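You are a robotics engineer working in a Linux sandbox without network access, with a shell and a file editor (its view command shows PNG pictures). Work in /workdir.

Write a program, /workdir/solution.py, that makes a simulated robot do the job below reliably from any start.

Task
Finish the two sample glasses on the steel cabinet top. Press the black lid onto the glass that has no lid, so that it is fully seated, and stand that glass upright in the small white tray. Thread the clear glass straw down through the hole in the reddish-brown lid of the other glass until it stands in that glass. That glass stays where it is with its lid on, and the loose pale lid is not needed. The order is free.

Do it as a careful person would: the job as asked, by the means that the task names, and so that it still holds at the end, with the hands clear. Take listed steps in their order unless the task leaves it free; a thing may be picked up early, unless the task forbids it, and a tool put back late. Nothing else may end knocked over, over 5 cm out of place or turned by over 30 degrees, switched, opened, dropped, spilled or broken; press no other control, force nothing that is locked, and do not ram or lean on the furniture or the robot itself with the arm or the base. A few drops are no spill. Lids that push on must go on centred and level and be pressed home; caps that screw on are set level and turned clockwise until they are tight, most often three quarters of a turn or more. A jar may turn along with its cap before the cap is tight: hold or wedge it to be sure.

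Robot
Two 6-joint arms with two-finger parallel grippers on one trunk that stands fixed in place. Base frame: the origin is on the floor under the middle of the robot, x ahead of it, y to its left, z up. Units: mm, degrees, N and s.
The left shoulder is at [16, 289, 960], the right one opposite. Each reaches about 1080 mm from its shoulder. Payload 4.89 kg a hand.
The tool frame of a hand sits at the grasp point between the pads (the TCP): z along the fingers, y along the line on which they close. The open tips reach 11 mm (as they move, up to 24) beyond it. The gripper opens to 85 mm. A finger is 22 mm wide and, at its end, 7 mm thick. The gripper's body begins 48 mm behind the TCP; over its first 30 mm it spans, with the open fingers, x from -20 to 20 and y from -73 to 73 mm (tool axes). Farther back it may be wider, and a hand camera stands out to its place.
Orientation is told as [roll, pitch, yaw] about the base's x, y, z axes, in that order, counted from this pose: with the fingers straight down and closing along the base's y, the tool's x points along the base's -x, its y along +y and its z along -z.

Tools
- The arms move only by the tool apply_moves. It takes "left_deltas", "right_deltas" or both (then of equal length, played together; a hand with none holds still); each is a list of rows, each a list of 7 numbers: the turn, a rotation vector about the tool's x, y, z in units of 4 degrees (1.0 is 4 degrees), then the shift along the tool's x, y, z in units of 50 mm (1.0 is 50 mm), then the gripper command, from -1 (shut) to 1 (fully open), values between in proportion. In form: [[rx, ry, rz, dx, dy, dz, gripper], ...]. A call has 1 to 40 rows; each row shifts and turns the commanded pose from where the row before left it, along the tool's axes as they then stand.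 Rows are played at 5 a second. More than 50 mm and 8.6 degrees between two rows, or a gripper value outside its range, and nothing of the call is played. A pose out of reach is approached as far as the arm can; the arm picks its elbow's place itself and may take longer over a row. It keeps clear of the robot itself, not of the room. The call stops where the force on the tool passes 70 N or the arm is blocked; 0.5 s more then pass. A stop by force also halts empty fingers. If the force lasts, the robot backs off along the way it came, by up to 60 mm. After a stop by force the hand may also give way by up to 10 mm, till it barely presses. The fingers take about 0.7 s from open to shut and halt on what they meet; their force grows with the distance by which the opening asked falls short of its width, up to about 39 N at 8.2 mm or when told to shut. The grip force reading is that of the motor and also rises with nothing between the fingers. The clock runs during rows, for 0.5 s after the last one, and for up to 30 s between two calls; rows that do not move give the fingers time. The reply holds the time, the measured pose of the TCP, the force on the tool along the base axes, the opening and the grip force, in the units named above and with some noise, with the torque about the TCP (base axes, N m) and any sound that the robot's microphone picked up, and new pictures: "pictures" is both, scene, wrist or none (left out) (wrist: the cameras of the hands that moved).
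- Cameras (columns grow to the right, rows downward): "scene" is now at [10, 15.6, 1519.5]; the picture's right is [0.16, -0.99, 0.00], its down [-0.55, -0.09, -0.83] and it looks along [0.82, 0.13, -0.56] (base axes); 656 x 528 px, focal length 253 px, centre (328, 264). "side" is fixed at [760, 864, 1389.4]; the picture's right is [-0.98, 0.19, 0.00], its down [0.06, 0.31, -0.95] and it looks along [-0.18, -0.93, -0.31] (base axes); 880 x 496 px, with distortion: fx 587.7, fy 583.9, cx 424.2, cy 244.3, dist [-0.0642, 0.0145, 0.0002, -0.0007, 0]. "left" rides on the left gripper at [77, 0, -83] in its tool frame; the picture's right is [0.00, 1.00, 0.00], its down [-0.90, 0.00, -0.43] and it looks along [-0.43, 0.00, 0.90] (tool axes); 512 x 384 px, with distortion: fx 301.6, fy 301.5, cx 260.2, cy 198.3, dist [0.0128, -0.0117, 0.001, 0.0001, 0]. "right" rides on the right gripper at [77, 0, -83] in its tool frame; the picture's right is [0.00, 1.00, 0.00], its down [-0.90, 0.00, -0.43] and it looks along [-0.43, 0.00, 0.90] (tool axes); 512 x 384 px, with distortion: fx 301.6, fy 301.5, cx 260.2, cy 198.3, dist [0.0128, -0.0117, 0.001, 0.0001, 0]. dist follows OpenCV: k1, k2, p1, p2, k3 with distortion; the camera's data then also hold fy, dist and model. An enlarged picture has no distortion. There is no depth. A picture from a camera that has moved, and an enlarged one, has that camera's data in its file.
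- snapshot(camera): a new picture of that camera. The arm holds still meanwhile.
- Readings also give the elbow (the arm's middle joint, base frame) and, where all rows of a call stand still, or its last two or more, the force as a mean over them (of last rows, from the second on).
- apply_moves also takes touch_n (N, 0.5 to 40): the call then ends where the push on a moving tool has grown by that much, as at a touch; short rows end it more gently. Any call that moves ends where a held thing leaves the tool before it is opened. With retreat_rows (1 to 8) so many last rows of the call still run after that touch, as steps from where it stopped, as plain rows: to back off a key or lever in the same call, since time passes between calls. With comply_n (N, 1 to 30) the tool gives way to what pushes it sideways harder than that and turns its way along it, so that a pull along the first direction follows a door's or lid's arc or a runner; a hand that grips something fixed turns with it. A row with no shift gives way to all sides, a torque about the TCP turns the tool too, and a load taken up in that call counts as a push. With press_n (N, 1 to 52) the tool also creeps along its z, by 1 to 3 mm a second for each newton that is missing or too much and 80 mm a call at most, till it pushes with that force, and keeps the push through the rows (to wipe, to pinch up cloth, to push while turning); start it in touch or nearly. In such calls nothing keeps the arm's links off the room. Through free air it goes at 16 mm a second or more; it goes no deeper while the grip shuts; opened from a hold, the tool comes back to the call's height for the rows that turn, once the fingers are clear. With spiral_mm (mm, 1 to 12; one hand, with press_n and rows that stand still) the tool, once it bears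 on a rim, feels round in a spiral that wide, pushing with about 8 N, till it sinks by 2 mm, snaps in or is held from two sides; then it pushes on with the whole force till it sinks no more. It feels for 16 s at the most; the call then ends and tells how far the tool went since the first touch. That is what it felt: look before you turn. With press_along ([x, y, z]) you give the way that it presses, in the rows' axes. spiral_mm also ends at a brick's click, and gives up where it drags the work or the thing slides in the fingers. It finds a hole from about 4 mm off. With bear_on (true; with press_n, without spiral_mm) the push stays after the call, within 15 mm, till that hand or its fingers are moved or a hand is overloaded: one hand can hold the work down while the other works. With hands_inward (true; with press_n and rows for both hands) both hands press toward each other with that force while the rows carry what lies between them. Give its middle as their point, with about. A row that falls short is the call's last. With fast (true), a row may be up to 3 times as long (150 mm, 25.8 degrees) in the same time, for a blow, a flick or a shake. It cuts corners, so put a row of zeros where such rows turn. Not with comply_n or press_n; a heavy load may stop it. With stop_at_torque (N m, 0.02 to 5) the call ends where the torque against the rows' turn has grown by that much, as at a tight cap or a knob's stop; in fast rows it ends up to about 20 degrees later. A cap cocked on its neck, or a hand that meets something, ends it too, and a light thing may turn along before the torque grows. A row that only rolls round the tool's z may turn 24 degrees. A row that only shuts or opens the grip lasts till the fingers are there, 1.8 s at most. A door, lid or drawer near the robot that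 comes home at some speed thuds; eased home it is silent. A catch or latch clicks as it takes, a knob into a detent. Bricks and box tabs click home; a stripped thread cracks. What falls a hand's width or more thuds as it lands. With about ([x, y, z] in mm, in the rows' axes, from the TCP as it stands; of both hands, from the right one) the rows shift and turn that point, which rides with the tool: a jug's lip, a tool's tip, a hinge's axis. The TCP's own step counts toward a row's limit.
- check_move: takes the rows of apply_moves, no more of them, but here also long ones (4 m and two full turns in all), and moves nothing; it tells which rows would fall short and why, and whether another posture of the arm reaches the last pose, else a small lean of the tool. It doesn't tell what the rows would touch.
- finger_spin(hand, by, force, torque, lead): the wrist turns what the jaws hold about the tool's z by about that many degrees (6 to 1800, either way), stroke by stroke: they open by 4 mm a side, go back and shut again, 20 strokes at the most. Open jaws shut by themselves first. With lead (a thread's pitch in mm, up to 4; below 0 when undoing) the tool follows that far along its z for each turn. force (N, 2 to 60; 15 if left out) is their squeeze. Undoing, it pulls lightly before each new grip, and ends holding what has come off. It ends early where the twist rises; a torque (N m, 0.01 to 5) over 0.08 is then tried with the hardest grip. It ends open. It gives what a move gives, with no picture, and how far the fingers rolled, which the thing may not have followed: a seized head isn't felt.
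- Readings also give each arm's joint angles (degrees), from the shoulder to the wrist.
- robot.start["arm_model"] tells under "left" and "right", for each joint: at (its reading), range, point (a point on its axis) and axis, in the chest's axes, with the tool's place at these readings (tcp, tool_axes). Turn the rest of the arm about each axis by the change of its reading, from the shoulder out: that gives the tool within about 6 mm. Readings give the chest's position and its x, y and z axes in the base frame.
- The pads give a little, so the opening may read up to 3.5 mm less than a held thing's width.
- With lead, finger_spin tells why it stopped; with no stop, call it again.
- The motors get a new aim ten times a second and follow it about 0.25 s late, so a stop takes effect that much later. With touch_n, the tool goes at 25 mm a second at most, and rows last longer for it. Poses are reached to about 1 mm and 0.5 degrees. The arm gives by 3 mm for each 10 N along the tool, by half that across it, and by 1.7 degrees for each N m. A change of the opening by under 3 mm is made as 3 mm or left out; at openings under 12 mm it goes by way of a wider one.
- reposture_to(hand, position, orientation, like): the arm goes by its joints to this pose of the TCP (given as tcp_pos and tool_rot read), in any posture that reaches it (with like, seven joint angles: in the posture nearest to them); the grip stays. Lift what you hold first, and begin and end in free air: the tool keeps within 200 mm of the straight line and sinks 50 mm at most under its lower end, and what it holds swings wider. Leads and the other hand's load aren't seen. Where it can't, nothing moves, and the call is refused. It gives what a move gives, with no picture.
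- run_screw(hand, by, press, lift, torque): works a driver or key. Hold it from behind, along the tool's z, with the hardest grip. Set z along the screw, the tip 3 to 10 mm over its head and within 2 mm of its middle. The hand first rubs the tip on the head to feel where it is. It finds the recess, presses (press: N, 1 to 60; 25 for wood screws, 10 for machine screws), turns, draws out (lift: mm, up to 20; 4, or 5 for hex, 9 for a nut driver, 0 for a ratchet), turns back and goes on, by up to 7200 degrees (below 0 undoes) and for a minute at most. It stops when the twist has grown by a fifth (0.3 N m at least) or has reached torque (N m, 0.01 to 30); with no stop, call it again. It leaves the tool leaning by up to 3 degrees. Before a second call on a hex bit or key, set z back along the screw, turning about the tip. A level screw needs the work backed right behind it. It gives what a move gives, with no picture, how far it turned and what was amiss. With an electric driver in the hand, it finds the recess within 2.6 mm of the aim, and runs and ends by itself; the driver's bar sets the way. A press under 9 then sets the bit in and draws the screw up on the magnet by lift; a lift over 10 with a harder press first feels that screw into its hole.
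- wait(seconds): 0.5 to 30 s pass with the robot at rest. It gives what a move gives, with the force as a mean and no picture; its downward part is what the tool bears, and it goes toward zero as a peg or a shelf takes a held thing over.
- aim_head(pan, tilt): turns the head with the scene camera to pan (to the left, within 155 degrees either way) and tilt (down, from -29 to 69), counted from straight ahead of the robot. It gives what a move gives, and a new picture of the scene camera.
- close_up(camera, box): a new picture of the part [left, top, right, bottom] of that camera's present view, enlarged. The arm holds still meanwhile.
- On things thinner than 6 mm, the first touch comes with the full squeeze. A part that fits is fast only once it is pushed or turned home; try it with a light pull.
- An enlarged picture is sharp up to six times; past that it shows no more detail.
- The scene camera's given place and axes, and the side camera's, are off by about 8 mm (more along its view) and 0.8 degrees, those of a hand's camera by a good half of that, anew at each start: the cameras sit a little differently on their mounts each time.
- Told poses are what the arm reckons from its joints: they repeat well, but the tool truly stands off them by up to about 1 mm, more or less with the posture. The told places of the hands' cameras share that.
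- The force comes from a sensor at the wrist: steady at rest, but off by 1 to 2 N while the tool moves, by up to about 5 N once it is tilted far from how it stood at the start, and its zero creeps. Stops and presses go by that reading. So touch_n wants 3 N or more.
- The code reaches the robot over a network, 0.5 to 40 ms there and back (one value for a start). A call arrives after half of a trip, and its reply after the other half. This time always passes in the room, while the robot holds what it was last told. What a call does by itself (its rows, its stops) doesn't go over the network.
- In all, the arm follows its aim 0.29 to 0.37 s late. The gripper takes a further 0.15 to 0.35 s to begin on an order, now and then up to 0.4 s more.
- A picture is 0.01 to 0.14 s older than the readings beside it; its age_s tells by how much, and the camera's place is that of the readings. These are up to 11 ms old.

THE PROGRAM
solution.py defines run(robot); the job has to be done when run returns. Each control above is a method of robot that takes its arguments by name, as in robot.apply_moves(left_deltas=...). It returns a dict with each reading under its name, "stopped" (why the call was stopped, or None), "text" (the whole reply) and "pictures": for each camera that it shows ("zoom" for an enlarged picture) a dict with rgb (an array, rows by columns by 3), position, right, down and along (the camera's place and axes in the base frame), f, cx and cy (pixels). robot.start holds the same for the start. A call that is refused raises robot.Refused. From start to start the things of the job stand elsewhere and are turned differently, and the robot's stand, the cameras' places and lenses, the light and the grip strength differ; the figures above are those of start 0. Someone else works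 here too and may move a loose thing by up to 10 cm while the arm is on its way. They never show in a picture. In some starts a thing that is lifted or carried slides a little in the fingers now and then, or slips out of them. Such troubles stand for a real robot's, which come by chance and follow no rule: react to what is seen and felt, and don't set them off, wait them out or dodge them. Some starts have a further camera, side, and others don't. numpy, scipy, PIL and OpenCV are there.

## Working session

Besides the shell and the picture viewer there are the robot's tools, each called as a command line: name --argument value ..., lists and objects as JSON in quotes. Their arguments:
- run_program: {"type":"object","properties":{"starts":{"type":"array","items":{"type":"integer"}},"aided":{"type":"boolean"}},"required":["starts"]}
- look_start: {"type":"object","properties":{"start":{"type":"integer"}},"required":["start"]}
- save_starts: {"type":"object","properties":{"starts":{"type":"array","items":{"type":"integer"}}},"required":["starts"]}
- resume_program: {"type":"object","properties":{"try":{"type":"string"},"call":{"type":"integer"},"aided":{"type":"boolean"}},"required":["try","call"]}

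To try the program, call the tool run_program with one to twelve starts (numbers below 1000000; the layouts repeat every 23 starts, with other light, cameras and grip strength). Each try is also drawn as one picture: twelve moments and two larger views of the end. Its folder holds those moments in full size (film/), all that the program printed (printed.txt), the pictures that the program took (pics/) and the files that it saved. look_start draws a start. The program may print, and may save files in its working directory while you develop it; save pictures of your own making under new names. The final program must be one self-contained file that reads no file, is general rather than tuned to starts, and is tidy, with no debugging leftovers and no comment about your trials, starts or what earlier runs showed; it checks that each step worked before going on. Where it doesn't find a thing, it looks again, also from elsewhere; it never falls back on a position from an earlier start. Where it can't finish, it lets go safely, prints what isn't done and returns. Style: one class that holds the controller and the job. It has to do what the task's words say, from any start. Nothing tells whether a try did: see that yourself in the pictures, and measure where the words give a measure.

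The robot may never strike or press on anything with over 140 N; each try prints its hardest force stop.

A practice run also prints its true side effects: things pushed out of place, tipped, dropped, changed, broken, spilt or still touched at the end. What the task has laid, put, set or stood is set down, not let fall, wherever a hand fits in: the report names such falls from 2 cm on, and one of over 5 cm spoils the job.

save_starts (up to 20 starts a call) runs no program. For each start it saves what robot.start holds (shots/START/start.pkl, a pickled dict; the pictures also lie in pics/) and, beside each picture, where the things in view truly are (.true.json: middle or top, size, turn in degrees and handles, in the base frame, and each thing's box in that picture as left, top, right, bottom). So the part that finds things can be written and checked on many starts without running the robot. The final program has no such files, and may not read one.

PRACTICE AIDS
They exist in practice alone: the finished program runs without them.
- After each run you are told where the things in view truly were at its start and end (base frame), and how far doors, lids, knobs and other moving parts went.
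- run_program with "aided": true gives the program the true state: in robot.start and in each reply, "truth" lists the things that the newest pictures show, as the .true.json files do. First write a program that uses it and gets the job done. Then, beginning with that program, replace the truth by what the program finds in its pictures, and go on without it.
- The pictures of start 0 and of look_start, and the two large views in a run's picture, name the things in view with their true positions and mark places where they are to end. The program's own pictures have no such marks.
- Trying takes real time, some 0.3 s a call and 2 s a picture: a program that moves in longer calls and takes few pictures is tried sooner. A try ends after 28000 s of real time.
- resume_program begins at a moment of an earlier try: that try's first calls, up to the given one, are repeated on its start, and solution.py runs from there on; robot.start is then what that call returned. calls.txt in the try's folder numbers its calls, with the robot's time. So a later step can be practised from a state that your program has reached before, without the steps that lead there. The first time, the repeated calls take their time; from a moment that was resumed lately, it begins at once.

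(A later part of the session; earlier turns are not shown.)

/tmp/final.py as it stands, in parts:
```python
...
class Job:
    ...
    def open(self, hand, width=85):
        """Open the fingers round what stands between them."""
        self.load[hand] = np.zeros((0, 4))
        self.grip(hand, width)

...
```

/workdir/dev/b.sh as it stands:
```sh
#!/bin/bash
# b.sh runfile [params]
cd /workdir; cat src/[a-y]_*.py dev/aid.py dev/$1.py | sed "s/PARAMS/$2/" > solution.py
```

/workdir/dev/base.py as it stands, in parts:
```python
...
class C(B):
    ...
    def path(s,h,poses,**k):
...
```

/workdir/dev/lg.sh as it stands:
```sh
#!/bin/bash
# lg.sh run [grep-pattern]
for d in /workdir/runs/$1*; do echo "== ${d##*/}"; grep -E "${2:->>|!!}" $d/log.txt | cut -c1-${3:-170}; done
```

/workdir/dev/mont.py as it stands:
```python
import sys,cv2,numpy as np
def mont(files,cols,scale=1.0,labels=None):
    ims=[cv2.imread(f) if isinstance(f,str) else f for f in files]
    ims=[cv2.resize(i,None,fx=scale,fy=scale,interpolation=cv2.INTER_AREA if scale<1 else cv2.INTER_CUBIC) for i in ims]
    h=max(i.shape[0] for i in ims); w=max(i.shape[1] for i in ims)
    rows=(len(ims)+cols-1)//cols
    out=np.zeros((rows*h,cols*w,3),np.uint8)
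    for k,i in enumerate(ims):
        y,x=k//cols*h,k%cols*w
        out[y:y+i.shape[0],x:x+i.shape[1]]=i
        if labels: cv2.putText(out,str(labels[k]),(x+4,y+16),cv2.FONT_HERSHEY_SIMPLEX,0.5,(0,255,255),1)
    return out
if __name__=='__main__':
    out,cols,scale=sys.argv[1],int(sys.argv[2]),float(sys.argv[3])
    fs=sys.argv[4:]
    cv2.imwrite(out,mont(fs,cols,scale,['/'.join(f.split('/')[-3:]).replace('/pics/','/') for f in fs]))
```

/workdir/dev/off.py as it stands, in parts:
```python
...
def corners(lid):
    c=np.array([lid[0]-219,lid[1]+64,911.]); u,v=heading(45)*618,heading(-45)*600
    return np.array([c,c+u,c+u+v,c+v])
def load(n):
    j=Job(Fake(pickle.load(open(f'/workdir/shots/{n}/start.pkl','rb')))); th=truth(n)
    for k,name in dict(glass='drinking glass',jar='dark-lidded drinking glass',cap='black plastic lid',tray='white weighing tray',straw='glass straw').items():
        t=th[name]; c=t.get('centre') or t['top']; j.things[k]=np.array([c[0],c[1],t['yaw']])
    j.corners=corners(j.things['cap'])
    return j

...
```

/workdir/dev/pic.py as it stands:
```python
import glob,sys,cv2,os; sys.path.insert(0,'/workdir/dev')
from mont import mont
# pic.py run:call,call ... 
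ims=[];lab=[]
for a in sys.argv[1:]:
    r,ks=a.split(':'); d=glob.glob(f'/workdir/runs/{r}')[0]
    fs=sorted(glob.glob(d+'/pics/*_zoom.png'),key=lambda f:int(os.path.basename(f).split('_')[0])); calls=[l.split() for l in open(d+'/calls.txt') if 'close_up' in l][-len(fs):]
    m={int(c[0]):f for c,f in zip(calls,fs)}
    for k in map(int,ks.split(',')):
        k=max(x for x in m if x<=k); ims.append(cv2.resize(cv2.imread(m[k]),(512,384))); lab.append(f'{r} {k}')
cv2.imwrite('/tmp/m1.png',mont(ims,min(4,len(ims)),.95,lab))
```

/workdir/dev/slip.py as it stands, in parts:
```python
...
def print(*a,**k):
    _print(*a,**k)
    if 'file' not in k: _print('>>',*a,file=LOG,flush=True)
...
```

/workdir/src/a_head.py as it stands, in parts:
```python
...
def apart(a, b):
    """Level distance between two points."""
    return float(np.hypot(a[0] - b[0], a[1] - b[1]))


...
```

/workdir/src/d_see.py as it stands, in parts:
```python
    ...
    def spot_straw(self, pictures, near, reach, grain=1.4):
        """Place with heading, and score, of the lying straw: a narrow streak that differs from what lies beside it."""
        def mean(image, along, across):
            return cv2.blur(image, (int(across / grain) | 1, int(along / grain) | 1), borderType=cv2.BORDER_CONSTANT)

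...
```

```bash
cd /workdir && cat > dev/miss.py <<'EOF'
"""straw place in each close pair of a run without a log, and the pictures"""
import os; os.environ['OMP_NUM_THREADS']='1'
import sys; sys.path.insert(0,'/workdir/dev')
from off import *
from mont import mont
ims=[];lab=[]
for r in sys.argv[1:]:
    d='/workdir/runs/'+r; n=int(d.split('start')[1]); j=load(n%23); T=dict(j.things)
    fs=sorted(glob.glob(d+'/pics/*_zoom.png'),key=lambda f:int(os.path.basename(f).split('_')[0])); calls=[int(l.split()[0]) for l in open(d+'/calls.txt') if 'close_up' in l]
    j.things={'jar':T['jar'],'tray':T['tray'],'glass':T['tray']}; o=[]
    for k,f in zip(calls,fs):
        if k<215: continue
        m=json.load(open(f[:-3]+'json')); p=dict(camera='scene',rgb=cv2.imread(f)[...,::-1].copy(),f=m['f'],centre=np.array([m['cx'],m['cy']]),place=np.array(m['position']),frame=np.column_stack([m[x] for x in('right','down','along')]))
        p['open']=np.ones(p['rgb'].shape[:2],np.uint8)
        if p['place'][2]>1450:
            if m['f']<900: s,sc=j.spot_straw([p],j.corners.mean(0),420); o.append('%d head %s %.1f'%(k,s.round(),sc))
            continue
        near=p['place']+p['frame'][:,2]*(911-p['place'][2])/p['frame'][2,2]
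        if apart(near,T['straw'])<130 and -p['frame'][2,2]<.88 and p['place'][2]<1260 and m['f']<700:
            s,sc=j.spot_straw([p],near,125); o.append('%d %s %.1f'%(k,s.round(),sc))
    print(r,'true at start',T['straw'],*o,sep='\n   ')
EOF
python dev/miss.py 125_start110 125_start115 125_start116
```

```text
125_start110
   true at start
   [ 559. -189.  -29.]
   239 [ 563. -198.  150.] 1.0
   242 [ 568. -188.  150.] 1.6
   253 head [ 599. -141.  150.] 1.6
   260 [ 605. -164.  150.] 1.1
   263 [ 605. -152.  151.] 1.8
125_start115
   true at start
   [578. -61. 103.]
   241 [583. -54. 103.] 1.6
   244 [575. -54. 102.] 1.9
   257 head [977.  45.  46.] 1.4
   267 [665. -16. 104.] 1.8
   270 [653. -15. 104.] 1.3
125_start116
   true at start
   [ 595. -148.  164.]
   261 [ 597. -149.  164.] 1.1
   264 [ 593. -147.  164.] 1.7
   275 head [631. -99. 164.] 1.9
   282 [597. -91. 162.] 1.9
   285 [602. -95. 162.] 1.7
```

View /workdir/runs/125_start113/film.png

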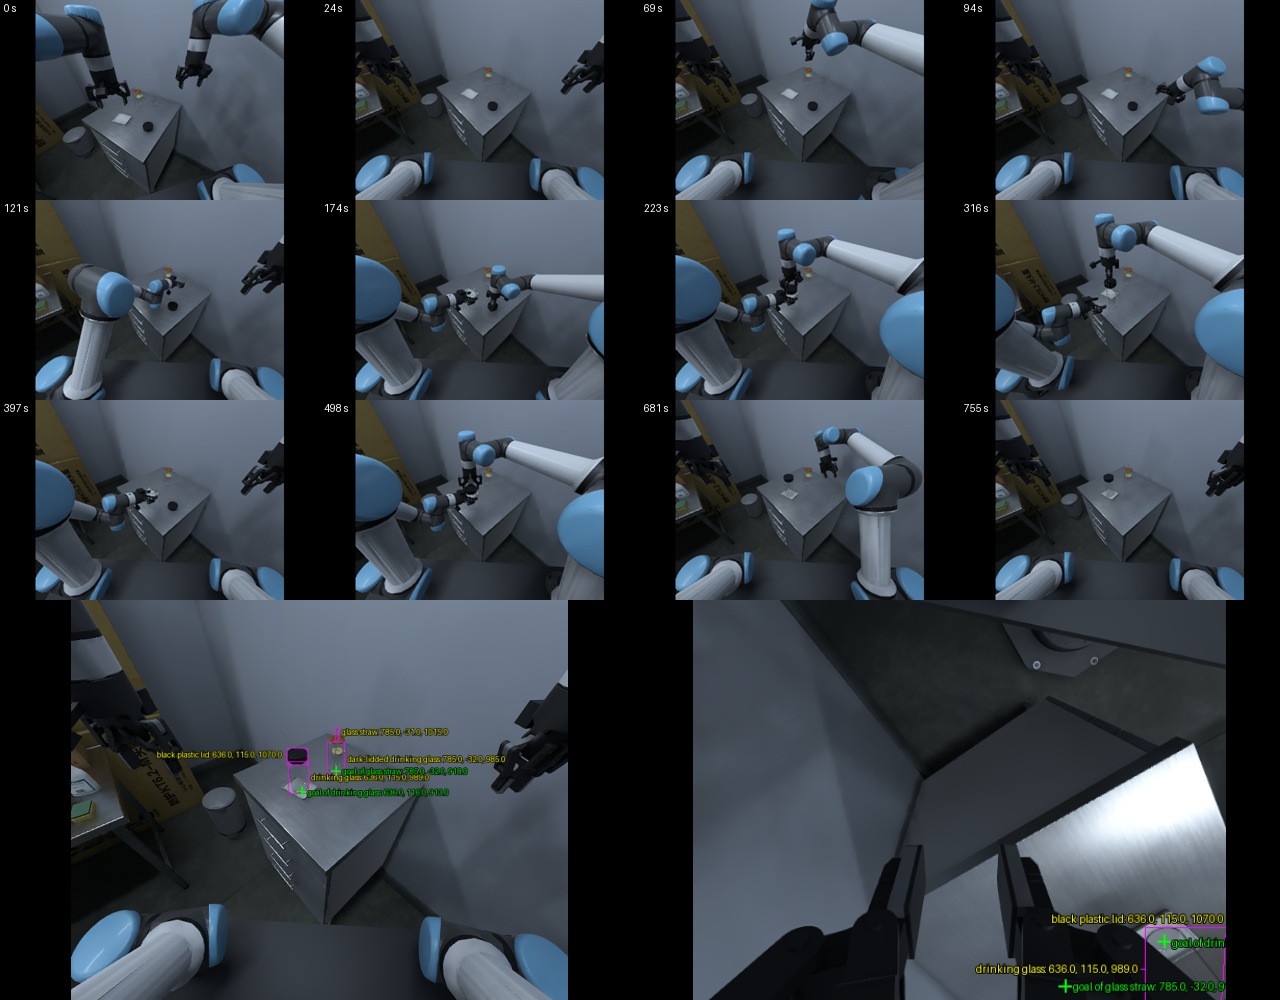

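run_program --starts '[118,119,120,121,122,123,124,125,126,127,128,129]'

```text
start 118: the program ran to its end; ended at 838 s after 433 calls; force stops 0; side effects: none; picture: runs/126_start118/film.png
truly, at the start (base frame, mm): drinking glass middle [771.0, -34.0, 985.0], turned 148.0 degrees; white weighing tray top [843.0, 121.0, 913.0], turned -43.0 degrees; glass straw middle [530.0, -171.0, 915.0], turned 154.0 degrees; dark-lidded drinking glass middle [839.0, -140.0, 985.0], turned -15.0 degrees; black plastic lid middle [460.0, -35.0, 927.0], turned -45.0 degrees
truly, at the end (base frame, mm): drinking glass middle [844.0, 119.0, 989.0], turned -175.0 degrees; white weighing tray top [843.0, 121.0, 913.0], turned -43.0 degrees; glass straw middle [840.0, -141.0, 1015.0], turned -68.0 degrees; dark-lidded drinking glass middle [839.0, -141.0, 985.0], turned -16.0 degrees
truly, parts that move: top supply cabinet drawer slides from 0 (shut) to 475 (open) mm: 0 at the start, 0 to 0 on the way, 0 at the end; second supply cabinet drawer slides from 0 (shut) to 475 (open) mm: 0 at the start, 0 to 0 on the way, 0 at the end
cap_glass: the cap does not start into the glass
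thread_straw: the straw slipped out of the left hand
Done.

start 119: the program ran to its end; ended at 512 s after 300 calls; force stops 0; side effects: none; picture: runs/126_start119/film.png
truly, at the start (base frame, mm): drinking glass middle [510.0, 127.0, 985.0], turned -137.0 degrees; white weighing tray top [824.0, 235.0, 913.0], turned 56.0 degrees; glass straw middle [549.0, -92.0, 915.0], turned -113.0 degrees; dark-lidded drinking glass middle [858.0, -15.0, 985.0], turned 16.0 degrees; black plastic lid middle [460.0, -35.0, 927.0], turned -45.0 degrees
truly, at the end (base frame, mm): drinking glass middle [827.0, 234.0, 989.0], turned 176.0 degrees; white weighing tray top [824.0, 235.0, 913.0], turned 56.0 degrees; glass straw middle [857.0, -15.0, 1015.0], turned 67.0 degrees; dark-lidded drinking glass middle [858.0, -14.0, 985.0], turned 16.0 degrees
truly, parts that move: top supply cabinet drawer slides from 0 (shut) to 475 (open) mm: 0 at the start, 0 to 0 on the way, 0 at the end; second supply cabinet drawer slides from 0 (shut) to 475 (open) mm: 0 at the start, 0 to 0 on the way, 0 at the end
Done.

start 120: the program ran to its end; ended at 774 s after 593 calls; force stops 0; side effects: none; picture: runs/126_start120/film.png
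truly, at the start (base frame, mm): drinking glass middle [612.0, 239.0, 985.0], turned 145.0 degrees; white weighing tray top [773.0, 302.0, 913.0], turned -65.0 degrees; glass straw middle [677.0, -170.0, 915.0], turned 167.0 degrees; dark-lidded drinking glass middle [847.0, 145.0, 985.0], turned -132.0 degrees; black plastic lid middle [460.0, 36.0, 927.0], turned -45.0 degrees
truly, at the end (base frame, mm): drinking glass middle [775.0, 301.0, 989.0], turned 107.0 degrees; white weighing tray top [773.0, 302.0, 913.0], turned -65.0 degrees; glass straw middle [846.0, 141.0, 1015.0], turned 43.0 degrees; dark-lidded drinking glass middle [847.0, 142.0, 985.0], turned -132.0 degrees
truly, parts that move: top supply cabinet drawer slides from 0 (shut) to 475 (open) mm: 0 at the start, 0 to 0 on the way, 0 at the end; second supply cabinet drawer slides from 0 (shut) to 475 (open) mm: 0 at the start, 0 to 0 on the way, 0 at the end
Done.

start 121: the program ran to its end; ended at 695 s after 351 calls; force stops 0; side effects: none; picture: runs/126_start121/film.png
truly, at the start (base frame, mm): drinking glass middle [572.0, -67.0, 985.0], turned -12.0 degrees; white weighing tray top [905.0, 221.0, 913.0], turned -100.0 degrees; glass straw middle [653.0, -173.0, 915.0], turned -127.0 degrees; dark-lidded drinking glass middle [773.0, 104.0, 985.0], turned 108.0 degrees; black plastic lid middle [460.0, 36.0, 927.0], turned -45.0 degrees
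truly, at the end (base frame, mm): drinking glass middle [906.0, 219.0, 989.0], turned -62.0 degrees; white weighing tray top [905.0, 221.0, 913.0], turned -100.0 degrees; glass straw middle [774.0, 103.0, 1015.0], turned -56.0 degrees; dark-lidded drinking glass middle [773.0, 104.0, 985.0], turned 108.0 degrees
truly, parts that move: top supply cabinet drawer slides from 0 (shut) to 475 (open) mm: 0 at the start, 0 to 0 on the way, 0 at the end; second supply cabinet drawer slides from 0 (shut) to 475 (open) mm: 0 at the start, 0 to 0 on the way, 0 at the end
thread_straw: the straw slipped out of the left hand
thread_straw: the left hand missed the straw
Done.

start 122: the program ran to its end; ended at 497 s after 272 calls; force stops 0; side effects: none; picture: runs/126_start122/film.png
truly, at the start (base frame, mm): drinking glass middle [526.0, 180.0, 985.0], turned -4.0 degrees; white weighing tray top [875.0, 46.0, 913.0], turned -80.0 degrees; glass straw middle [626.0, -197.0, 915.0], turned -131.0 degrees; dark-lidded drinking glass middle [660.0, -272.0, 985.0], turned 105.0 degrees; dark bamboo lid middle [660.0, -272.0, 1058.0], turned 105.0 degrees; black plastic lid middle [460.0, -35.0, 927.0], turned -45.0 degrees
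truly, at the end (base frame, mm): drinking glass middle [876.0, 47.0, 989.0], turned -66.0 degrees; white weighing tray top [875.0, 46.0, 913.0], turned -81.0 degrees; glass straw middle [664.0, -270.0, 1015.0], turned 78.0 degrees; dark-lidded drinking glass middle [663.0, -271.0, 985.0], turned 105.0 degrees; dark bamboo lid middle [663.0, -271.0, 1058.0], turned 105.0 degrees
truly, parts that move: top supply cabinet drawer slides from 0 (shut) to 475 (open) mm: 0 at the start, 0 to 0 on the way, 0 at the end; second supply cabinet drawer slides from 0 (shut) to 475 (open) mm: 0 at the start, 0 to 0 on the way, 0 at the end
Done.

start 123: the program ran to its end; ended at 483 s after 296 calls; force stops 0; side effects: none; picture: runs/126_start123/film.png
truly, at the start (base frame, mm): drinking glass middle [447.0, 127.0, 985.0], turned 84.0 degrees; white weighing tray top [595.0, 222.0, 913.0], turned 132.0 degrees; glass straw middle [682.0, -226.0, 915.0], turned -3.0 degrees; dark-lidded drinking glass middle [600.0, 50.0, 985.0], turned 148.0 degrees; dark bamboo lid middle [600.0, 50.0, 1058.0], turned 148.0 degrees; black plastic lid middle [460.0, -35.0, 927.0], turned -45.0 degrees; weighing tray middle [595.0, 222.0, 917.0], turned 132.0 degrees
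truly, at the end (base frame, mm): drinking glass middle [595.0, 222.0, 989.0], turned 43.0 degrees; white weighing tray top [595.0, 222.0, 913.0], turned 132.0 degrees; glass straw middle [599.0, 51.0, 1015.0], turned 166.0 degrees; dark-lidded drinking glass middle [600.0, 51.0, 985.0], turned 148.0 degrees; black plastic lid middle [595.0, 222.0, 1070.0], turned 120.0 degrees
truly, parts that move: top supply cabinet drawer slides from 0 (shut) to 475 (open) mm: 0 at the start, 0 to 0 on the way, 0 at the end; second supply cabinet drawer slides from 0 (shut) to 475 (open) mm: 0 at the start, 0 to 0 on the way, 0 at the end
Done.

start 124: the program ran to its end; ended at 504 s after 296 calls; force stops 0; side effects: none; picture: runs/126_start124/film.png
truly, at the start (base frame, mm): drinking glass middle [586.0, 234.0, 985.0], turned 48.0 degrees; white weighing tray top [709.0, 304.0, 913.0], turned 20.0 degrees; glass straw middle [645.0, -246.0, 915.0], turned -40.0 degrees; dark-lidded drinking glass middle [734.0, -27.0, 985.0], turned -11.0 degrees; black plastic lid middle [460.0, -35.0, 927.0], turned -45.0 degrees; dark bamboo lid middle [734.0, -27.0, 1058.0], turned -11.0 degrees
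truly, at the end (base frame, mm): drinking glass middle [711.0, 304.0, 989.0], turned 3.0 degrees; white weighing tray top [708.0, 304.0, 913.0], turned 20.0 degrees; glass straw middle [734.0, -28.0, 1015.0], turned -121.0 degrees; dark-lidded drinking glass middle [734.0, -27.0, 985.0], turned -11.0 degrees
truly, parts that move: top supply cabinet drawer slides from 0 (shut) to 475 (open) mm: 0 at the start, 0 to 0 on the way, 0 at the end; second supply cabinet drawer slides from 0 (shut) to 475 (open) mm: 0 at the start, 0 to 0 on the way, 0 at the end
Done.

start 125: the program ran to its end; ended at 635 s after 402 calls; force stops 0; side effects: none; picture: runs/126_start125/film.png
truly, at the start (base frame, mm): drinking glass middle [605.0, 116.0, 985.0], turned 3.0 degrees; white weighing tray top [824.0, 161.0, 913.0], turned -80.0 degrees; glass straw middle [562.0, -104.0, 915.0], turned -126.0 degrees; dark-lidded drinking glass middle [774.0, -152.0, 985.0], turned -39.0 degrees; black plastic lid middle [424.0, 0.0, 927.0], turned -45.0 degrees; dark bamboo lid middle [774.0, -152.0, 1058.0], turned -39.0 degrees
truly, at the end (base frame, mm): drinking glass middle [827.0, 158.0, 989.0], turned 10.0 degrees; white weighing tray top [824.0, 160.0, 913.0], turned -80.0 degrees; glass straw middle [776.0, -153.0, 1015.0], turned -92.0 degrees; dark-lidded drinking glass middle [775.0, -154.0, 985.0], turned -39.0 degrees
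truly, parts that move: top supply cabinet drawer slides from 0 (shut) to 475 (open) mm: 0 at the start, 0 to 0 on the way, 0 at the end; second supply cabinet drawer slides from 0 (shut) to 475 (open) mm: 0 at the start, 0 to 0 on the way, 0 at the end
Done.

start 126: the program ran to its end; ended at 554 s after 305 calls; force stops 0; side effects: none; picture: runs/126_start126/film.png
truly, at the start (base frame, mm): drinking glass middle [769.0, 38.0, 985.0], turned -31.0 degrees; white weighing tray top [675.0, 269.0, 913.0], turned 30.0 degrees; glass straw middle [696.0, -144.0, 915.0], turned -145.0 degrees; dark-lidded drinking glass middle [802.0, -163.0, 985.0], turned 119.0 degrees; black plastic lid middle [460.0, -35.0, 927.0], turned -45.0 degrees; dark bamboo lid middle [802.0, -163.0, 1058.0], turned 119.0 degrees
truly, at the end (base frame, mm): drinking glass middle [675.0, 267.0, 989.0], turned -83.0 degrees; white weighing tray top [675.0, 269.0, 913.0], turned 30.0 degrees; glass straw middle [802.0, -162.0, 1015.0], turned 68.0 degrees; dark-lidded drinking glass middle [802.0, -163.0, 985.0], turned 119.0 degrees; black plastic lid middle [675.0, 267.0, 1070.0], turned 127.0 degrees
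truly, parts that move: top supply cabinet drawer slides from 0 (shut) to 475 (open) mm: 0 at the start, 0 to 0 on the way, 0 at the end; second supply cabinet drawer slides from 0 (shut) to 475 (open) mm: 0 at the start, 0 to 0 on the way, 0 at the end
Done.

start 127: the program ran to its end; ended at 502 s after 282 calls; force stops 0; side effects: none; picture: runs/126_start127/film.png
truly, at the start (base frame, mm): drinking glass middle [516.0, 202.0, 985.0], turned 132.0 degrees; white weighing tray top [690.0, 161.0, 913.0], turned 55.0 degrees; glass straw middle [591.0, -198.0, 915.0], turned 126.0 degrees; dark-lidded drinking glass middle [796.0, -36.0, 985.0], turned -139.0 degrees; weighing tray middle [690.0, 161.0, 917.0], turned 55.0 degrees; black plastic lid middle [495.0, 0.0, 927.0], turned -45.0 degrees
truly, at the end (base frame, mm): drinking glass middle [692.0, 160.0, 989.0], turned 103.0 degrees; white weighing tray top [690.0, 161.0, 913.0], turned 55.0 degrees; glass straw middle [795.0, -36.0, 1015.0], turned -8.0 degrees; dark-lidded drinking glass middle [796.0, -36.0, 985.0], turned -139.0 degrees
truly, parts that move: top supply cabinet drawer slides from 0 (shut) to 475 (open) mm: 0 at the start, 0 to 0 on the way, 0 at the end; second supply cabinet drawer slides from 0 (shut) to 475 (open) mm: 0 at the start, 0 to 0 on the way, 0 at the end
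Done.

start 128: the program ran to its end; ended at 506 s after 295 calls; force stops 0; side effects: none; picture: runs/126_start128/film.png
truly, at the start (base frame, mm): drinking glass middle [541.0, -101.0, 985.0], turned 117.0 degrees; white weighing tray top [615.0, 322.0, 913.0], turned -42.0 degrees; glass straw middle [769.0, -78.0, 915.0], turned -109.0 degrees; dark-lidded drinking glass middle [756.0, 168.0, 985.0], turned -17.0 degrees; dark bamboo lid middle [756.0, 168.0, 1058.0], turned -17.0 degrees; black plastic lid middle [460.0, -35.0, 927.0], turned -45.0 degrees; weighing tray middle [615.0, 322.0, 917.0], turned -42.0 degrees
truly, at the end (base frame, mm): drinking glass middle [616.0, 320.0, 989.0], turned 169.0 degrees; white weighing tray top [615.0, 322.0, 913.0], turned -42.0 degrees; glass straw middle [756.0, 167.0, 1015.0], turned -162.0 degrees; dark-lidded drinking glass middle [756.0, 168.0, 985.0], turned -17.0 degrees; black plastic lid middle [616.0, 320.0, 1071.0], turned 168.0 degrees
truly, parts that move: top supply cabinet drawer slides from 0 (shut) to 475 (open) mm: 0 at the start, 0 to 0 on the way, 0 at the end; second supply cabinet drawer slides from 0 (shut) to 475 (open) mm: 0 at the start, 0 to 0 on the way, 0 at the end
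Done.

start 129: the program ran to its end; ended at 550 s after 315 calls; force stops 0; side effects: none; picture: runs/126_start129/film.png
truly, at the start (base frame, mm): drinking glass middle [626.0, 81.0, 985.0], turned -45.0 degrees; white weighing tray top [696.0, 207.0, 913.0], turned -5.0 degrees; glass straw middle [534.0, 56.0, 915.0], turned 149.0 degrees; dark-lidded drinking glass middle [824.0, 104.0, 985.0], turned -29.0 degrees; weighing tray middle [696.0, 207.0, 917.0], turned -5.0 degrees; black plastic lid middle [424.0, 0.0, 927.0], turned -45.0 degrees; dark bamboo lid middle [824.0, 104.0, 1058.0], turned -29.0 degrees
truly, at the end (base frame, mm): drinking glass middle [698.0, 206.0, 989.0], turned -43.0 degrees; white weighing tray top [696.0, 207.0, 913.0], turned -5.0 degrees; glass straw middle [824.0, 104.0, 1015.0], turned 0.0 degrees; dark-lidded drinking glass middle [824.0, 103.0, 985.0], turned -29.0 degrees
truly, parts that move: top supply cabinet drawer slides from 0 (shut) to 475 (open) mm: 0 at the start, 0 to 0 on the way, 0 at the end; second supply cabinet drawer slides from 0 (shut) to 475 (open) mm: 0 at the start, 0 to 0 on the way, 0 at the end
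Done.
```

```bash
cd /workdir && cp solution.py dev/solution_v1_24of24.py && for s in 120 125; do echo == $s; awk '{printf "%s", ($4=="close_up"?"C":($4=="check_move"?"k":"."))} END{print ""}' runs/126_start$s/calls.txt; done; python dev/pic.py '126_start120:282,285,288,289,292,293,310,330' 
```

```text
== 120
.k.k.Ck.Ck.k.CCk.Ck.CCk.Ck.Ck.k.CCk..Ck.CCk.Ck.Ck.k.Ck.k.Ck.Ck.Ck.Ck.k.C.k.C....k.......k.C..k.Ck.C.k.C...........k...........................................................................k.C.k.C....k..k........C.......k.Ck..k.Ck..Ck.C.k........k.Ck.C.......................CC...................CC...............CC.......................CC.........................CC......................CC..........................CC................CC......................CC......................CC........CC......................CC...............Ck.C..........................CC.................k......k.
== 125
.k.k.Ck.Ck.k.CCk.Ck.CCk..Ck.Ck.k.CCk.Ck.CCk.Ck.Ck.k.Ck.k.Ck.Ck.Ck.Ck.k.C.k.C....k.......k.C..k.Ck.C.k.C..............k.............................................................................k.C.k.C.....k..k........C.......k.Ck.k.Ck.Ck.Ck..k......k.Ck.Ck.Ck.C........CC.........................CC....................CC............................CC............................CC..........k......k..
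```

View /tmp/m1.png

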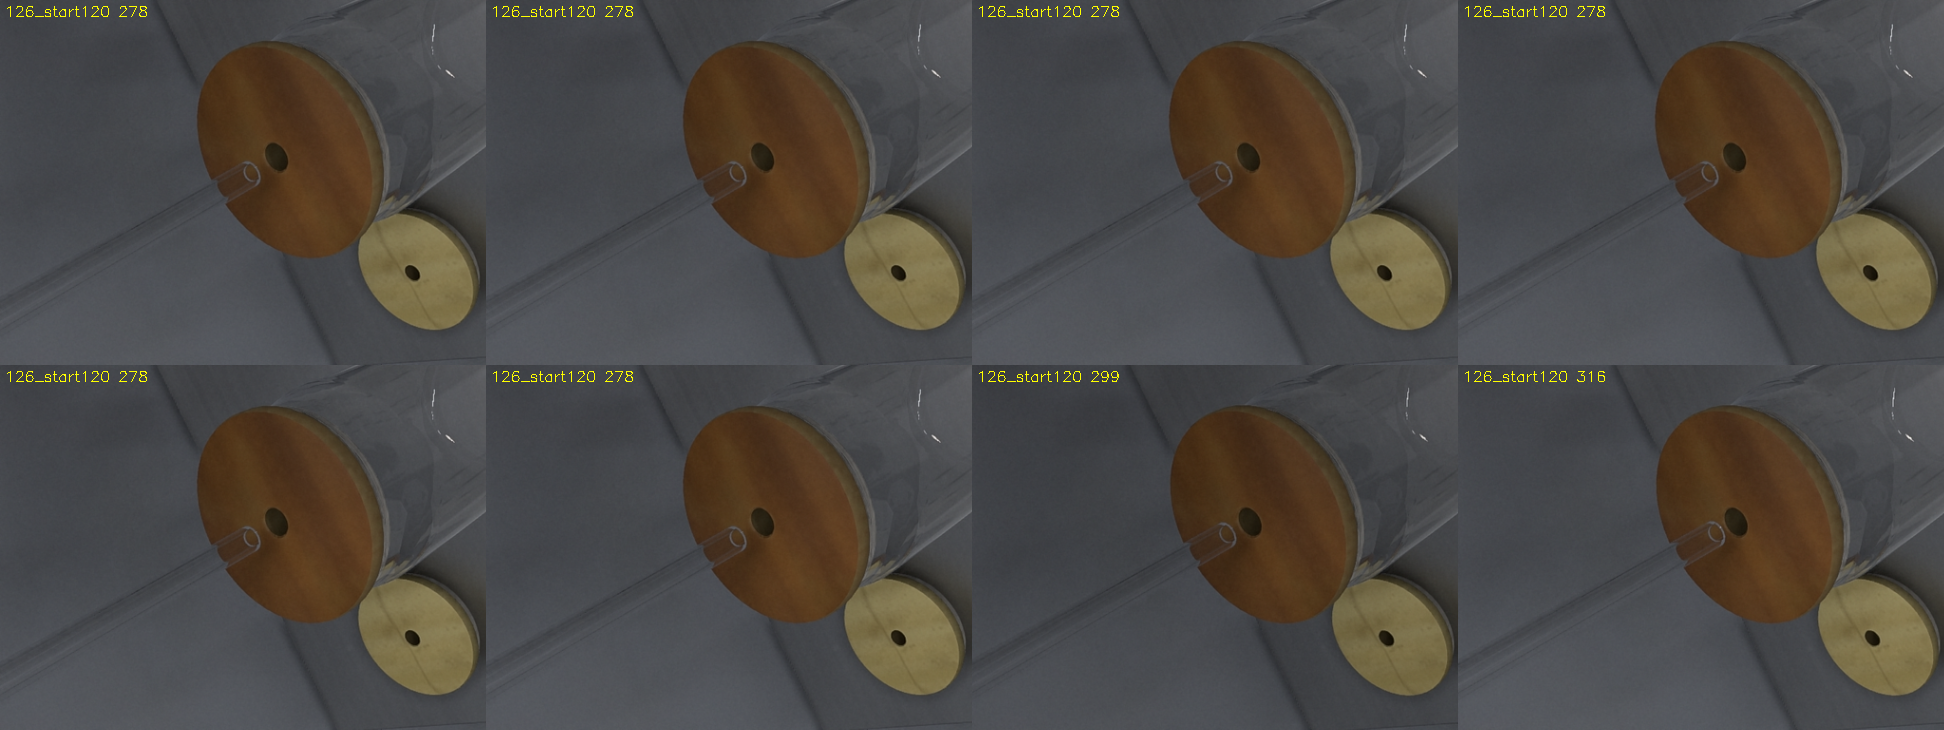

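```bash
cd /workdir && dev/b.sh full
```

```text
(no output)
```

run_program --starts '[120,125,113,118]'

```text
start 120: the program ran to its end; ended at 508 s after 295 calls; force stops 0; side effects: none; picture: runs/127_start120/film.png
truly, at the start (base frame, mm): drinking glass middle [612.0, 239.0, 985.0], turned 145.0 degrees; white weighing tray top [773.0, 302.0, 913.0], turned -65.0 degrees; glass straw middle [677.0, -170.0, 915.0], turned 167.0 degrees; dark-lidded drinking glass middle [847.0, 145.0, 985.0], turned -132.0 degrees; black plastic lid middle [460.0, 36.0, 927.0], turned -45.0 degrees
truly, at the end (base frame, mm): drinking glass middle [773.0, 300.0, 989.0], turned 116.0 degrees; white weighing tray top [773.0, 302.0, 913.0], turned -65.0 degrees; glass straw middle [847.0, 144.0, 1015.0], turned -43.0 degrees; dark-lidded drinking glass middle [848.0, 145.0, 985.0], turned -132.0 degrees
truly, parts that move: top supply cabinet drawer slides from 0 (shut) to 475 (open) mm: 0 at the start, 0 to 0 on the way, 0 at the end; second supply cabinet drawer slides from 0 (shut) to 475 (open) mm: 0 at the start, 0 to 0 on the way, 0 at the end
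Done.

start 125: the program ran to its end; ended at 563 s after 306 calls; force stops 0; side effects: none; picture: runs/127_start125/film.png
truly, at the start (base frame, mm): drinking glass middle [605.0, 116.0, 985.0], turned 3.0 degrees; white weighing tray top [824.0, 161.0, 913.0], turned -80.0 degrees; glass straw middle [562.0, -104.0, 915.0], turned -126.0 degrees; dark-lidded drinking glass middle [774.0, -152.0, 985.0], turned -39.0 degrees; black plastic lid middle [424.0, 0.0, 927.0], turned -45.0 degrees; dark bamboo lid middle [774.0, -152.0, 1058.0], turned -39.0 degrees
truly, at the end (base frame, mm): drinking glass middle [825.0, 159.0, 989.0], turned -11.0 degrees; white weighing tray top [824.0, 161.0, 913.0], turned -80.0 degrees; glass straw middle [774.0, -151.0, 1015.0], turned -69.0 degrees; dark-lidded drinking glass middle [774.0, -152.0, 985.0], turned -39.0 degrees
truly, parts that move: top supply cabinet drawer slides from 0 (shut) to 475 (open) mm: 0 at the start, 0 to 0 on the way, 0 at the end; second supply cabinet drawer slides from 0 (shut) to 475 (open) mm: 0 at the start, 0 to 0 on the way, 0 at the end
thread_straw: the left hand missed the straw
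Done.

start 113: the program ran to its end; ended at 517 s after 302 calls; force stops 0; side effects: none; picture: runs/127_start113/film.png
truly, at the start (base frame, mm): drinking glass middle [753.0, -173.0, 985.0], turned 50.0 degrees; white weighing tray top [636.0, 116.0, 913.0], turned -124.0 degrees; glass straw middle [564.0, -220.0, 915.0], turned 163.0 degrees; dark-lidded drinking glass middle [786.0, -31.0, 985.0], turned 165.0 degrees; black plastic lid middle [495.0, -71.0, 927.0], turned -45.0 degrees; weighing tray middle [636.0, 116.0, 917.0], turned -124.0 degrees
truly, at the end (base frame, mm): drinking glass middle [638.0, 115.0, 989.0], turned 35.0 degrees; white weighing tray top [636.0, 116.0, 913.0], turned -124.0 degrees; glass straw middle [786.0, -31.0, 1015.0], turned -139.0 degrees; dark-lidded drinking glass middle [785.0, -31.0, 985.0], turned 165.0 degrees; black plastic lid middle [638.0, 115.0, 1071.0], turned 126.0 degrees
truly, parts that move: top supply cabinet drawer slides from 0 (shut) to 475 (open) mm: 0 at the start, 0 to 0 on the way, 0 at the end; second supply cabinet drawer slides from 0 (shut) to 475 (open) mm: 0 at the start, 0 to 0 on the way, 0 at the end
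thread_straw: the right hand missed the straw
Done.

start 118: the program ran to its end; ended at 543 s after 308 calls; force stops 0; side effects: none; picture: runs/127_start118/film.png
truly, at the start (base frame, mm): drinking glass middle [771.0, -34.0, 985.0], turned 148.0 degrees; white weighing tray top [843.0, 121.0, 913.0], turned -43.0 degrees; glass straw middle [530.0, -171.0, 915.0], turned 154.0 degrees; dark-lidded drinking glass middle [839.0, -140.0, 985.0], turned -15.0 degrees; black plastic lid middle [460.0, -35.0, 927.0], turned -45.0 degrees
truly, at the end (base frame, mm): drinking glass middle [844.0, 119.0, 989.0], turned -170.0 degrees; white weighing tray top [843.0, 121.0, 913.0], turned -43.0 degrees; glass straw middle [838.0, -140.0, 1015.0], turned -46.0 degrees; dark-lidded drinking glass middle [838.0, -139.0, 985.0], turned -15.0 degrees
truly, parts that move: top supply cabinet drawer slides from 0 (shut) to 475 (open) mm: 0 at the start, 0 to 0 on the way, 0 at the end; second supply cabinet drawer slides from 0 (shut) to 475 (open) mm: 0 at the start, 0 to 0 on the way, 0 at the end
Done.
```

```bash
cd /workdir && dev/lg.sh 127 'calibrated| rim |twist|sunk|pinch|tip|offset|bump|short|>>|!!' 220 | cut -c1-220 | head -190
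```

```text
== 127_start113
 50 67s calibrated [ 784.87  -31.45 1066.07] 0.52
101 150s rim [ 509.82   68.77 1059.07] 0.31
104 156s rim [ 508.77   71.03 1059.07] 0.2
149 266s twist 1.2 0.5 0.2 -0.1 -0.2 -0.2 -0.1 -0.1 -0.2 -0.1 -0.5 -0.9 -1.1 -1.3 -1.6 [-2.11  6.25  0.  ]
154 272s sunk 3.8
166 288s !! heard: snap
252 428s pinch (0, 5, 180, 0, 20.0) [-0.31 -1.9  -1.53]
>> thread_straw: the right hand missed the straw
273 468s pinch (180, 5, 180, 0, 20.0) [-0.1  -0.67 -1.73]
278 478s tip scene [ 5.02 -0.78  0.  ] [-30.67 -30.24  12.  ] 0.18
281 483s tip left [-0.82  0.13  0.  ] [ 8.3  -3.84 12.  ] 0.81
284 484s tip left [-0.88  0.15  0.  ] [ 8.27 -3.87 12.  ] 0.81
287 486s tip left [-0.88  0.17 -0.  ] [ 8.29 -3.85 12.  ] 0.82
287 486s offset [ 4.06  2.92 18.63] 0.02
290 488s tip scene [ 5.21 -0.75  0.  ] [-2.74  0.07 12.  ] 0.66
291 488s tip left [-0.77  0.2  -0.  ] [-1.21  0.64 12.  ] 0.74
291 488s offset [-0.8  -0.09 11.1 ] 0.13
297 508s short -0.3
>> Done.
== 127_start118
 49 86s calibrated [ 838.63 -140.46 1065.65] 0.88
101 176s rim [ 583.57   75.62 1058.65] 0.32
104 182s rim [ 583.57   76.   1058.65] 0.24
149 294s twist 1.0 0.6 0.4 0.4 0.4 0.4 0.2 0.1 -0.2 -0.2 -0.6 -1.2 -1.5 -1.4 -1.7 [3.81 6.63 0.  ]
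154 300s sunk 3.9
172 327s !! heard: snap
254 469s pinch (0, 5, 180, 0, 20.0) [ 0.14 -0.51 -1.11]
259 478s tip scene [ 1.86 -1.38 -0.  ] [-25.4    4.53  12.  ] 0.22
262 484s tip right [ 0.45 -0.71 -0.  ] [ 8.88  6.51 12.  ] 0.73
265 485s tip right [ 0.42 -0.7   0.  ] [ 8.82  6.52 12.  ] 0.74
268 487s tip right [ 0.45 -0.72  0.  ] [ 8.81  6.53 12.  ] 0.74
268 487s offset [ 1.78  0.67 19.29] 0.04
271 489s tip scene [ 1.72 -1.39  0.  ] [ 0.22 -1.78 12.  ] 0.66
272 489s tip right [ 0.45 -0.69 -0.  ] [-1.23 -0.64 12.  ] 0.72
272 489s offset [-2.13 -1.4  13.1 ] 0.08
280 496s tip scene [ 1.72 -1.41 -0.  ] [-0.97 -0.19 12.  ] 0.61
281 496s tip right [ 0.45 -0.69  0.  ] [-0.51 -1.   12.  ] 0.71
281 496s offset [ 0.17 -0.43 11.34] 0.08
289 504s bump [ 0.46  0.42 -0.02]
303 534s short -0.5
>> Done.
== 127_start120
 48 80s calibrated [ 847.58  145.73 1064.34] 1.14
 95 158s rim [ 580.65  159.26 1057.34] 0.28
 98 164s rim [ 579.98  158.28 1057.34] 0.32
143 271s twist -0.0 -0.4 -0.4 -0.6 -0.6 -0.6 -0.8 -1.0 -0.9 -0.9 -1.1 -0.9 -1.4 -2.0 -2.2 [3.03 6.49 0.  ]
148 278s sunk 3.1
167 303s !! heard: snap
254 440s pinch (180, 5, 180, 0, 20.0) [-0.64  1.42  0.79]
264 459s tip scene [-0.55  1.48 -0.  ] [-1.54  0.41 12.  ] 0.41
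267 464s tip left [-1.32 -1.13 -0.  ] [-0.31  0.4  12.  ] 0.68
267 464s offset [-0.39  0.46 11.73] 0.3
276 472s bump [-0.43 -0.43 -0.03]
290 499s short -0.7
>> Done.
== 127_start125
 50 90s calibrated [ 774.22 -152.47 1065.18] 0.69
104 180s rim [ 579.94  121.19 1058.18] 0.39
107 186s rim [ 579.42  120.67 1058.18] 0.3
146 292s twist 0.6 0.3 0.0 0.1 0.0 0.1 -0.2 -0.4 -1.0 -1.4 -1.7 -1.8 -1.9 -2.0 -2.2 [2.96 4.99 0.  ]
151 299s sunk 3.91
169 325s !! heard: snap
250 466s pinch (0, 5, 180, 0, 20.0) [-0.33  0.34 -0.75]
>> thread_straw: the left hand missed the straw
278 512s pinch (0, 5, 180, 0, 20.0) [-0.31  0.17 -1.95]
283 522s tip scene [ 1.77 -0.01  0.  ] [10.12 -2.   12.  ] 0.41
286 527s tip right [-0.79  0.5  -0.  ] [ 6.74  1.38 12.  ] 0.75
289 529s tip right [-0.68  0.49 -0.  ] [ 6.65  1.5  12.  ] 0.75
292 530s tip right [-0.66  0.51  0.  ] [ 6.62  1.5  12.  ] 0.75
292 530s offset [-2.22  0.91 19.15] 0.59
294 532s tip scene [ 1.64 -0.11 -0.  ] [-3.07  0.71 12.  ] 0.65
295 532s tip right [-0.67  0.52  0.  ] [-1.24  0.18 12.  ] 0.65
295 532s offset [ 0.69  0.12 10.12] 0.22
301 554s short -0.64
>> Done.
```

```bash
cd /workdir && ls -t dev/*.py | head -30 | tr '\n' ' '; grep -l 'start.pkl\|resum' dev/*.py | tr '\n' ' '; sed -n '238,258p' runs/126_start120/calls.txt; ls -d runs/* | tail -50 | tr '\n' ' '; grep -c . /dev/null; for d in runs/11[89]_* runs/12[1-47]_*; do echo -n "$(grep -c ' bump ' $d/log.txt) "; done
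```

```text
dev/solution_v1_24of24.py dev/miss.py dev/slip.py dev/final.py dev/rim.py dev/s3.py dev/sd.py dev/cab2.py dev/cab.py dev/s2.py dev/s1.py dev/t_free.py dev/fake.py dev/p7.py dev/lay.py dev/v7.py dev/t_a.py dev/pic.py dev/p5.py dev/p6.py dev/t_stick.py dev/t_slide.py dev/p1.py dev/p4.py dev/p3.py dev/p2.py dev/full.py dev/ed.py dev/v6.py dev/v4.py dev/fake.py dev/off.py dev/summ.py dev/tab.py dev/top.py 238 425.1 s apply_moves
239 425.2 s check_move
240 432.0 s apply_moves
241 432.8 s apply_moves
242 433.6 s apply_moves
243 435.0 s apply_moves
244 438.7 s apply_moves
245 439.5 s apply_moves
246 441.3 s apply_moves
247 442.9 s apply_moves
248 443.1 s check_move
249 451.6 s apply_moves
250 451.6 s close_up
251 451.7 s check_move
252 455.9 s apply_moves
253 456.0 s close_up
254 457.4 s apply_moves
255 458.2 s apply_moves
256 459.0 s apply_moves
257 459.8 s apply_moves
258 460.6 s apply_moves
runs/122_start86 runs/122_start87 runs/122_start88 runs/122_start89 runs/122_start90 runs/122_start91 runs/122_start92 runs/122_start93 runs/122_start94 runs/123_start88 runs/124_start100 runs/124_start101 runs/124_start102 runs/124_start103 runs/124_start104 runs/124_start105 runs/124_start85 runs/124_start95 runs/124_start96 runs/124_start97 runs/124_start98 runs/124_start99 runs/125_start106 runs/125_start107 runs/125_start108 runs/125_start109 runs/125_start110 runs/125_start111 runs/125_start112 runs/125_start113 runs/125_start114 runs/125_start115 runs/125_start116 runs/125_start117 runs/126_start118 runs/126_start119 runs/126_start120 runs/126_start121 runs/126_start122 runs/126_start123 runs/126_start124 runs/126_start125 runs/126_start126 runs/126_start127 runs/126_start128 runs/126_start129 runs/127_start113 runs/127_start118 runs/127_start120 runs/127_start125 0
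0 0 0 1 2 0 0 0 0 2 0 2 1 0 0 0 3 3 7 0 0 0 0 0 0 1 0 0 0 0 0 0 0 0 0 0 1 2 0 0 1 0 0 1 0 0 0 0 1 0 0 0 0 3 1 0 1 1 0 
```

```bash
cd /workdir && for d in runs/11[89]_* runs/12[1-47]_*; do n=$(grep -c ' bump ' $d/log.txt); if [ $n -ge 4 ]; then echo == $d; grep -E 'pinch|tip|offset|bump|short' $d/log.txt | cut -c1-120; fi; done | head -150
```

```text
== runs/121_start72
260 477s pinch (0, 5, 180, 0, 20.0) [-1.8  -0.36  0.31]
265 486s tip scene [0.39 1.46 0.  ] [-24.59   4.66  12.  ] 0.25
270 492s tip right [-0.08  0.5   0.  ] [ 7.56  6.1  12.  ] 0.74
273 494s tip right [0.09 0.64 0.  ] [ 7.61  6.19 12.  ] 0.74
276 495s tip right [0.16 0.66 0.  ] [ 7.62  6.17 12.  ] 0.74
276 495s offset [ 1.24  0.7  18.87] 0.03
285 503s tip scene [ 0.47  1.43 -0.  ] [ 1.34 -0.64 12.  ] 0.6
286 503s tip right [0.18 0.62 0.  ] [-0.34  0.5  12.  ] 0.71
286 503s offset [-1.22 -0.26 13.17] 0.13
295 512s bump [-0.51  0.51 -0.09]
303 520s bump [ 0.08 -0.53 -0.16]
306 523s tip scene [ 0.43  1.52 -0.  ] [-0.86 -0.24 12.  ] 0.61
307 523s tip right [0.17 0.63 0.  ] [ 0.08 -1.47 12.  ] 0.69
307 523s offset [ 1.03 -0.62 11.  ] 0.09
316 532s bump [-0.08  0.09 -0.22]
319 536s bump [0.61 0.38 0.4 ]
323 539s tip scene [ 0.52  1.43 -0.  ] [-0.74  0.45 12.  ] 0.61
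324 539s tip right [0.16 0.63 0.  ] [-0.59 -0.19 12.  ] 0.7
324 539s offset [-0.06  0.27 11.54] 0.12
328 544s bump [-1.15 -0.59 -0.18]
331 548s bump [ 0.82 -0.82 -0.1 ]
338 554s tip scene [0.44 1.5  0.  ] [-1.74  0.16 12.  ] 0.59
339 554s tip right [0.17 0.64 0.  ] [-1.04 -0.82 12.  ] 0.69
339 554s offset [-0.29 -0.14 11.22] 0.08
348 564s bump [ 0.39  1.06 -0.1 ]
364 592s short -0.34
```

save_starts --starts '[120,125]'

```text
shots/120: start.pkl, pics/000_scene.true.json, pics/000_right.true.json, pics/000_left.true.json, pics/000_side.true.json
shots/125: start.pkl, pics/000_scene.true.json, pics/000_right.true.json, pics/000_left.true.json, pics/000_side.true.json
```

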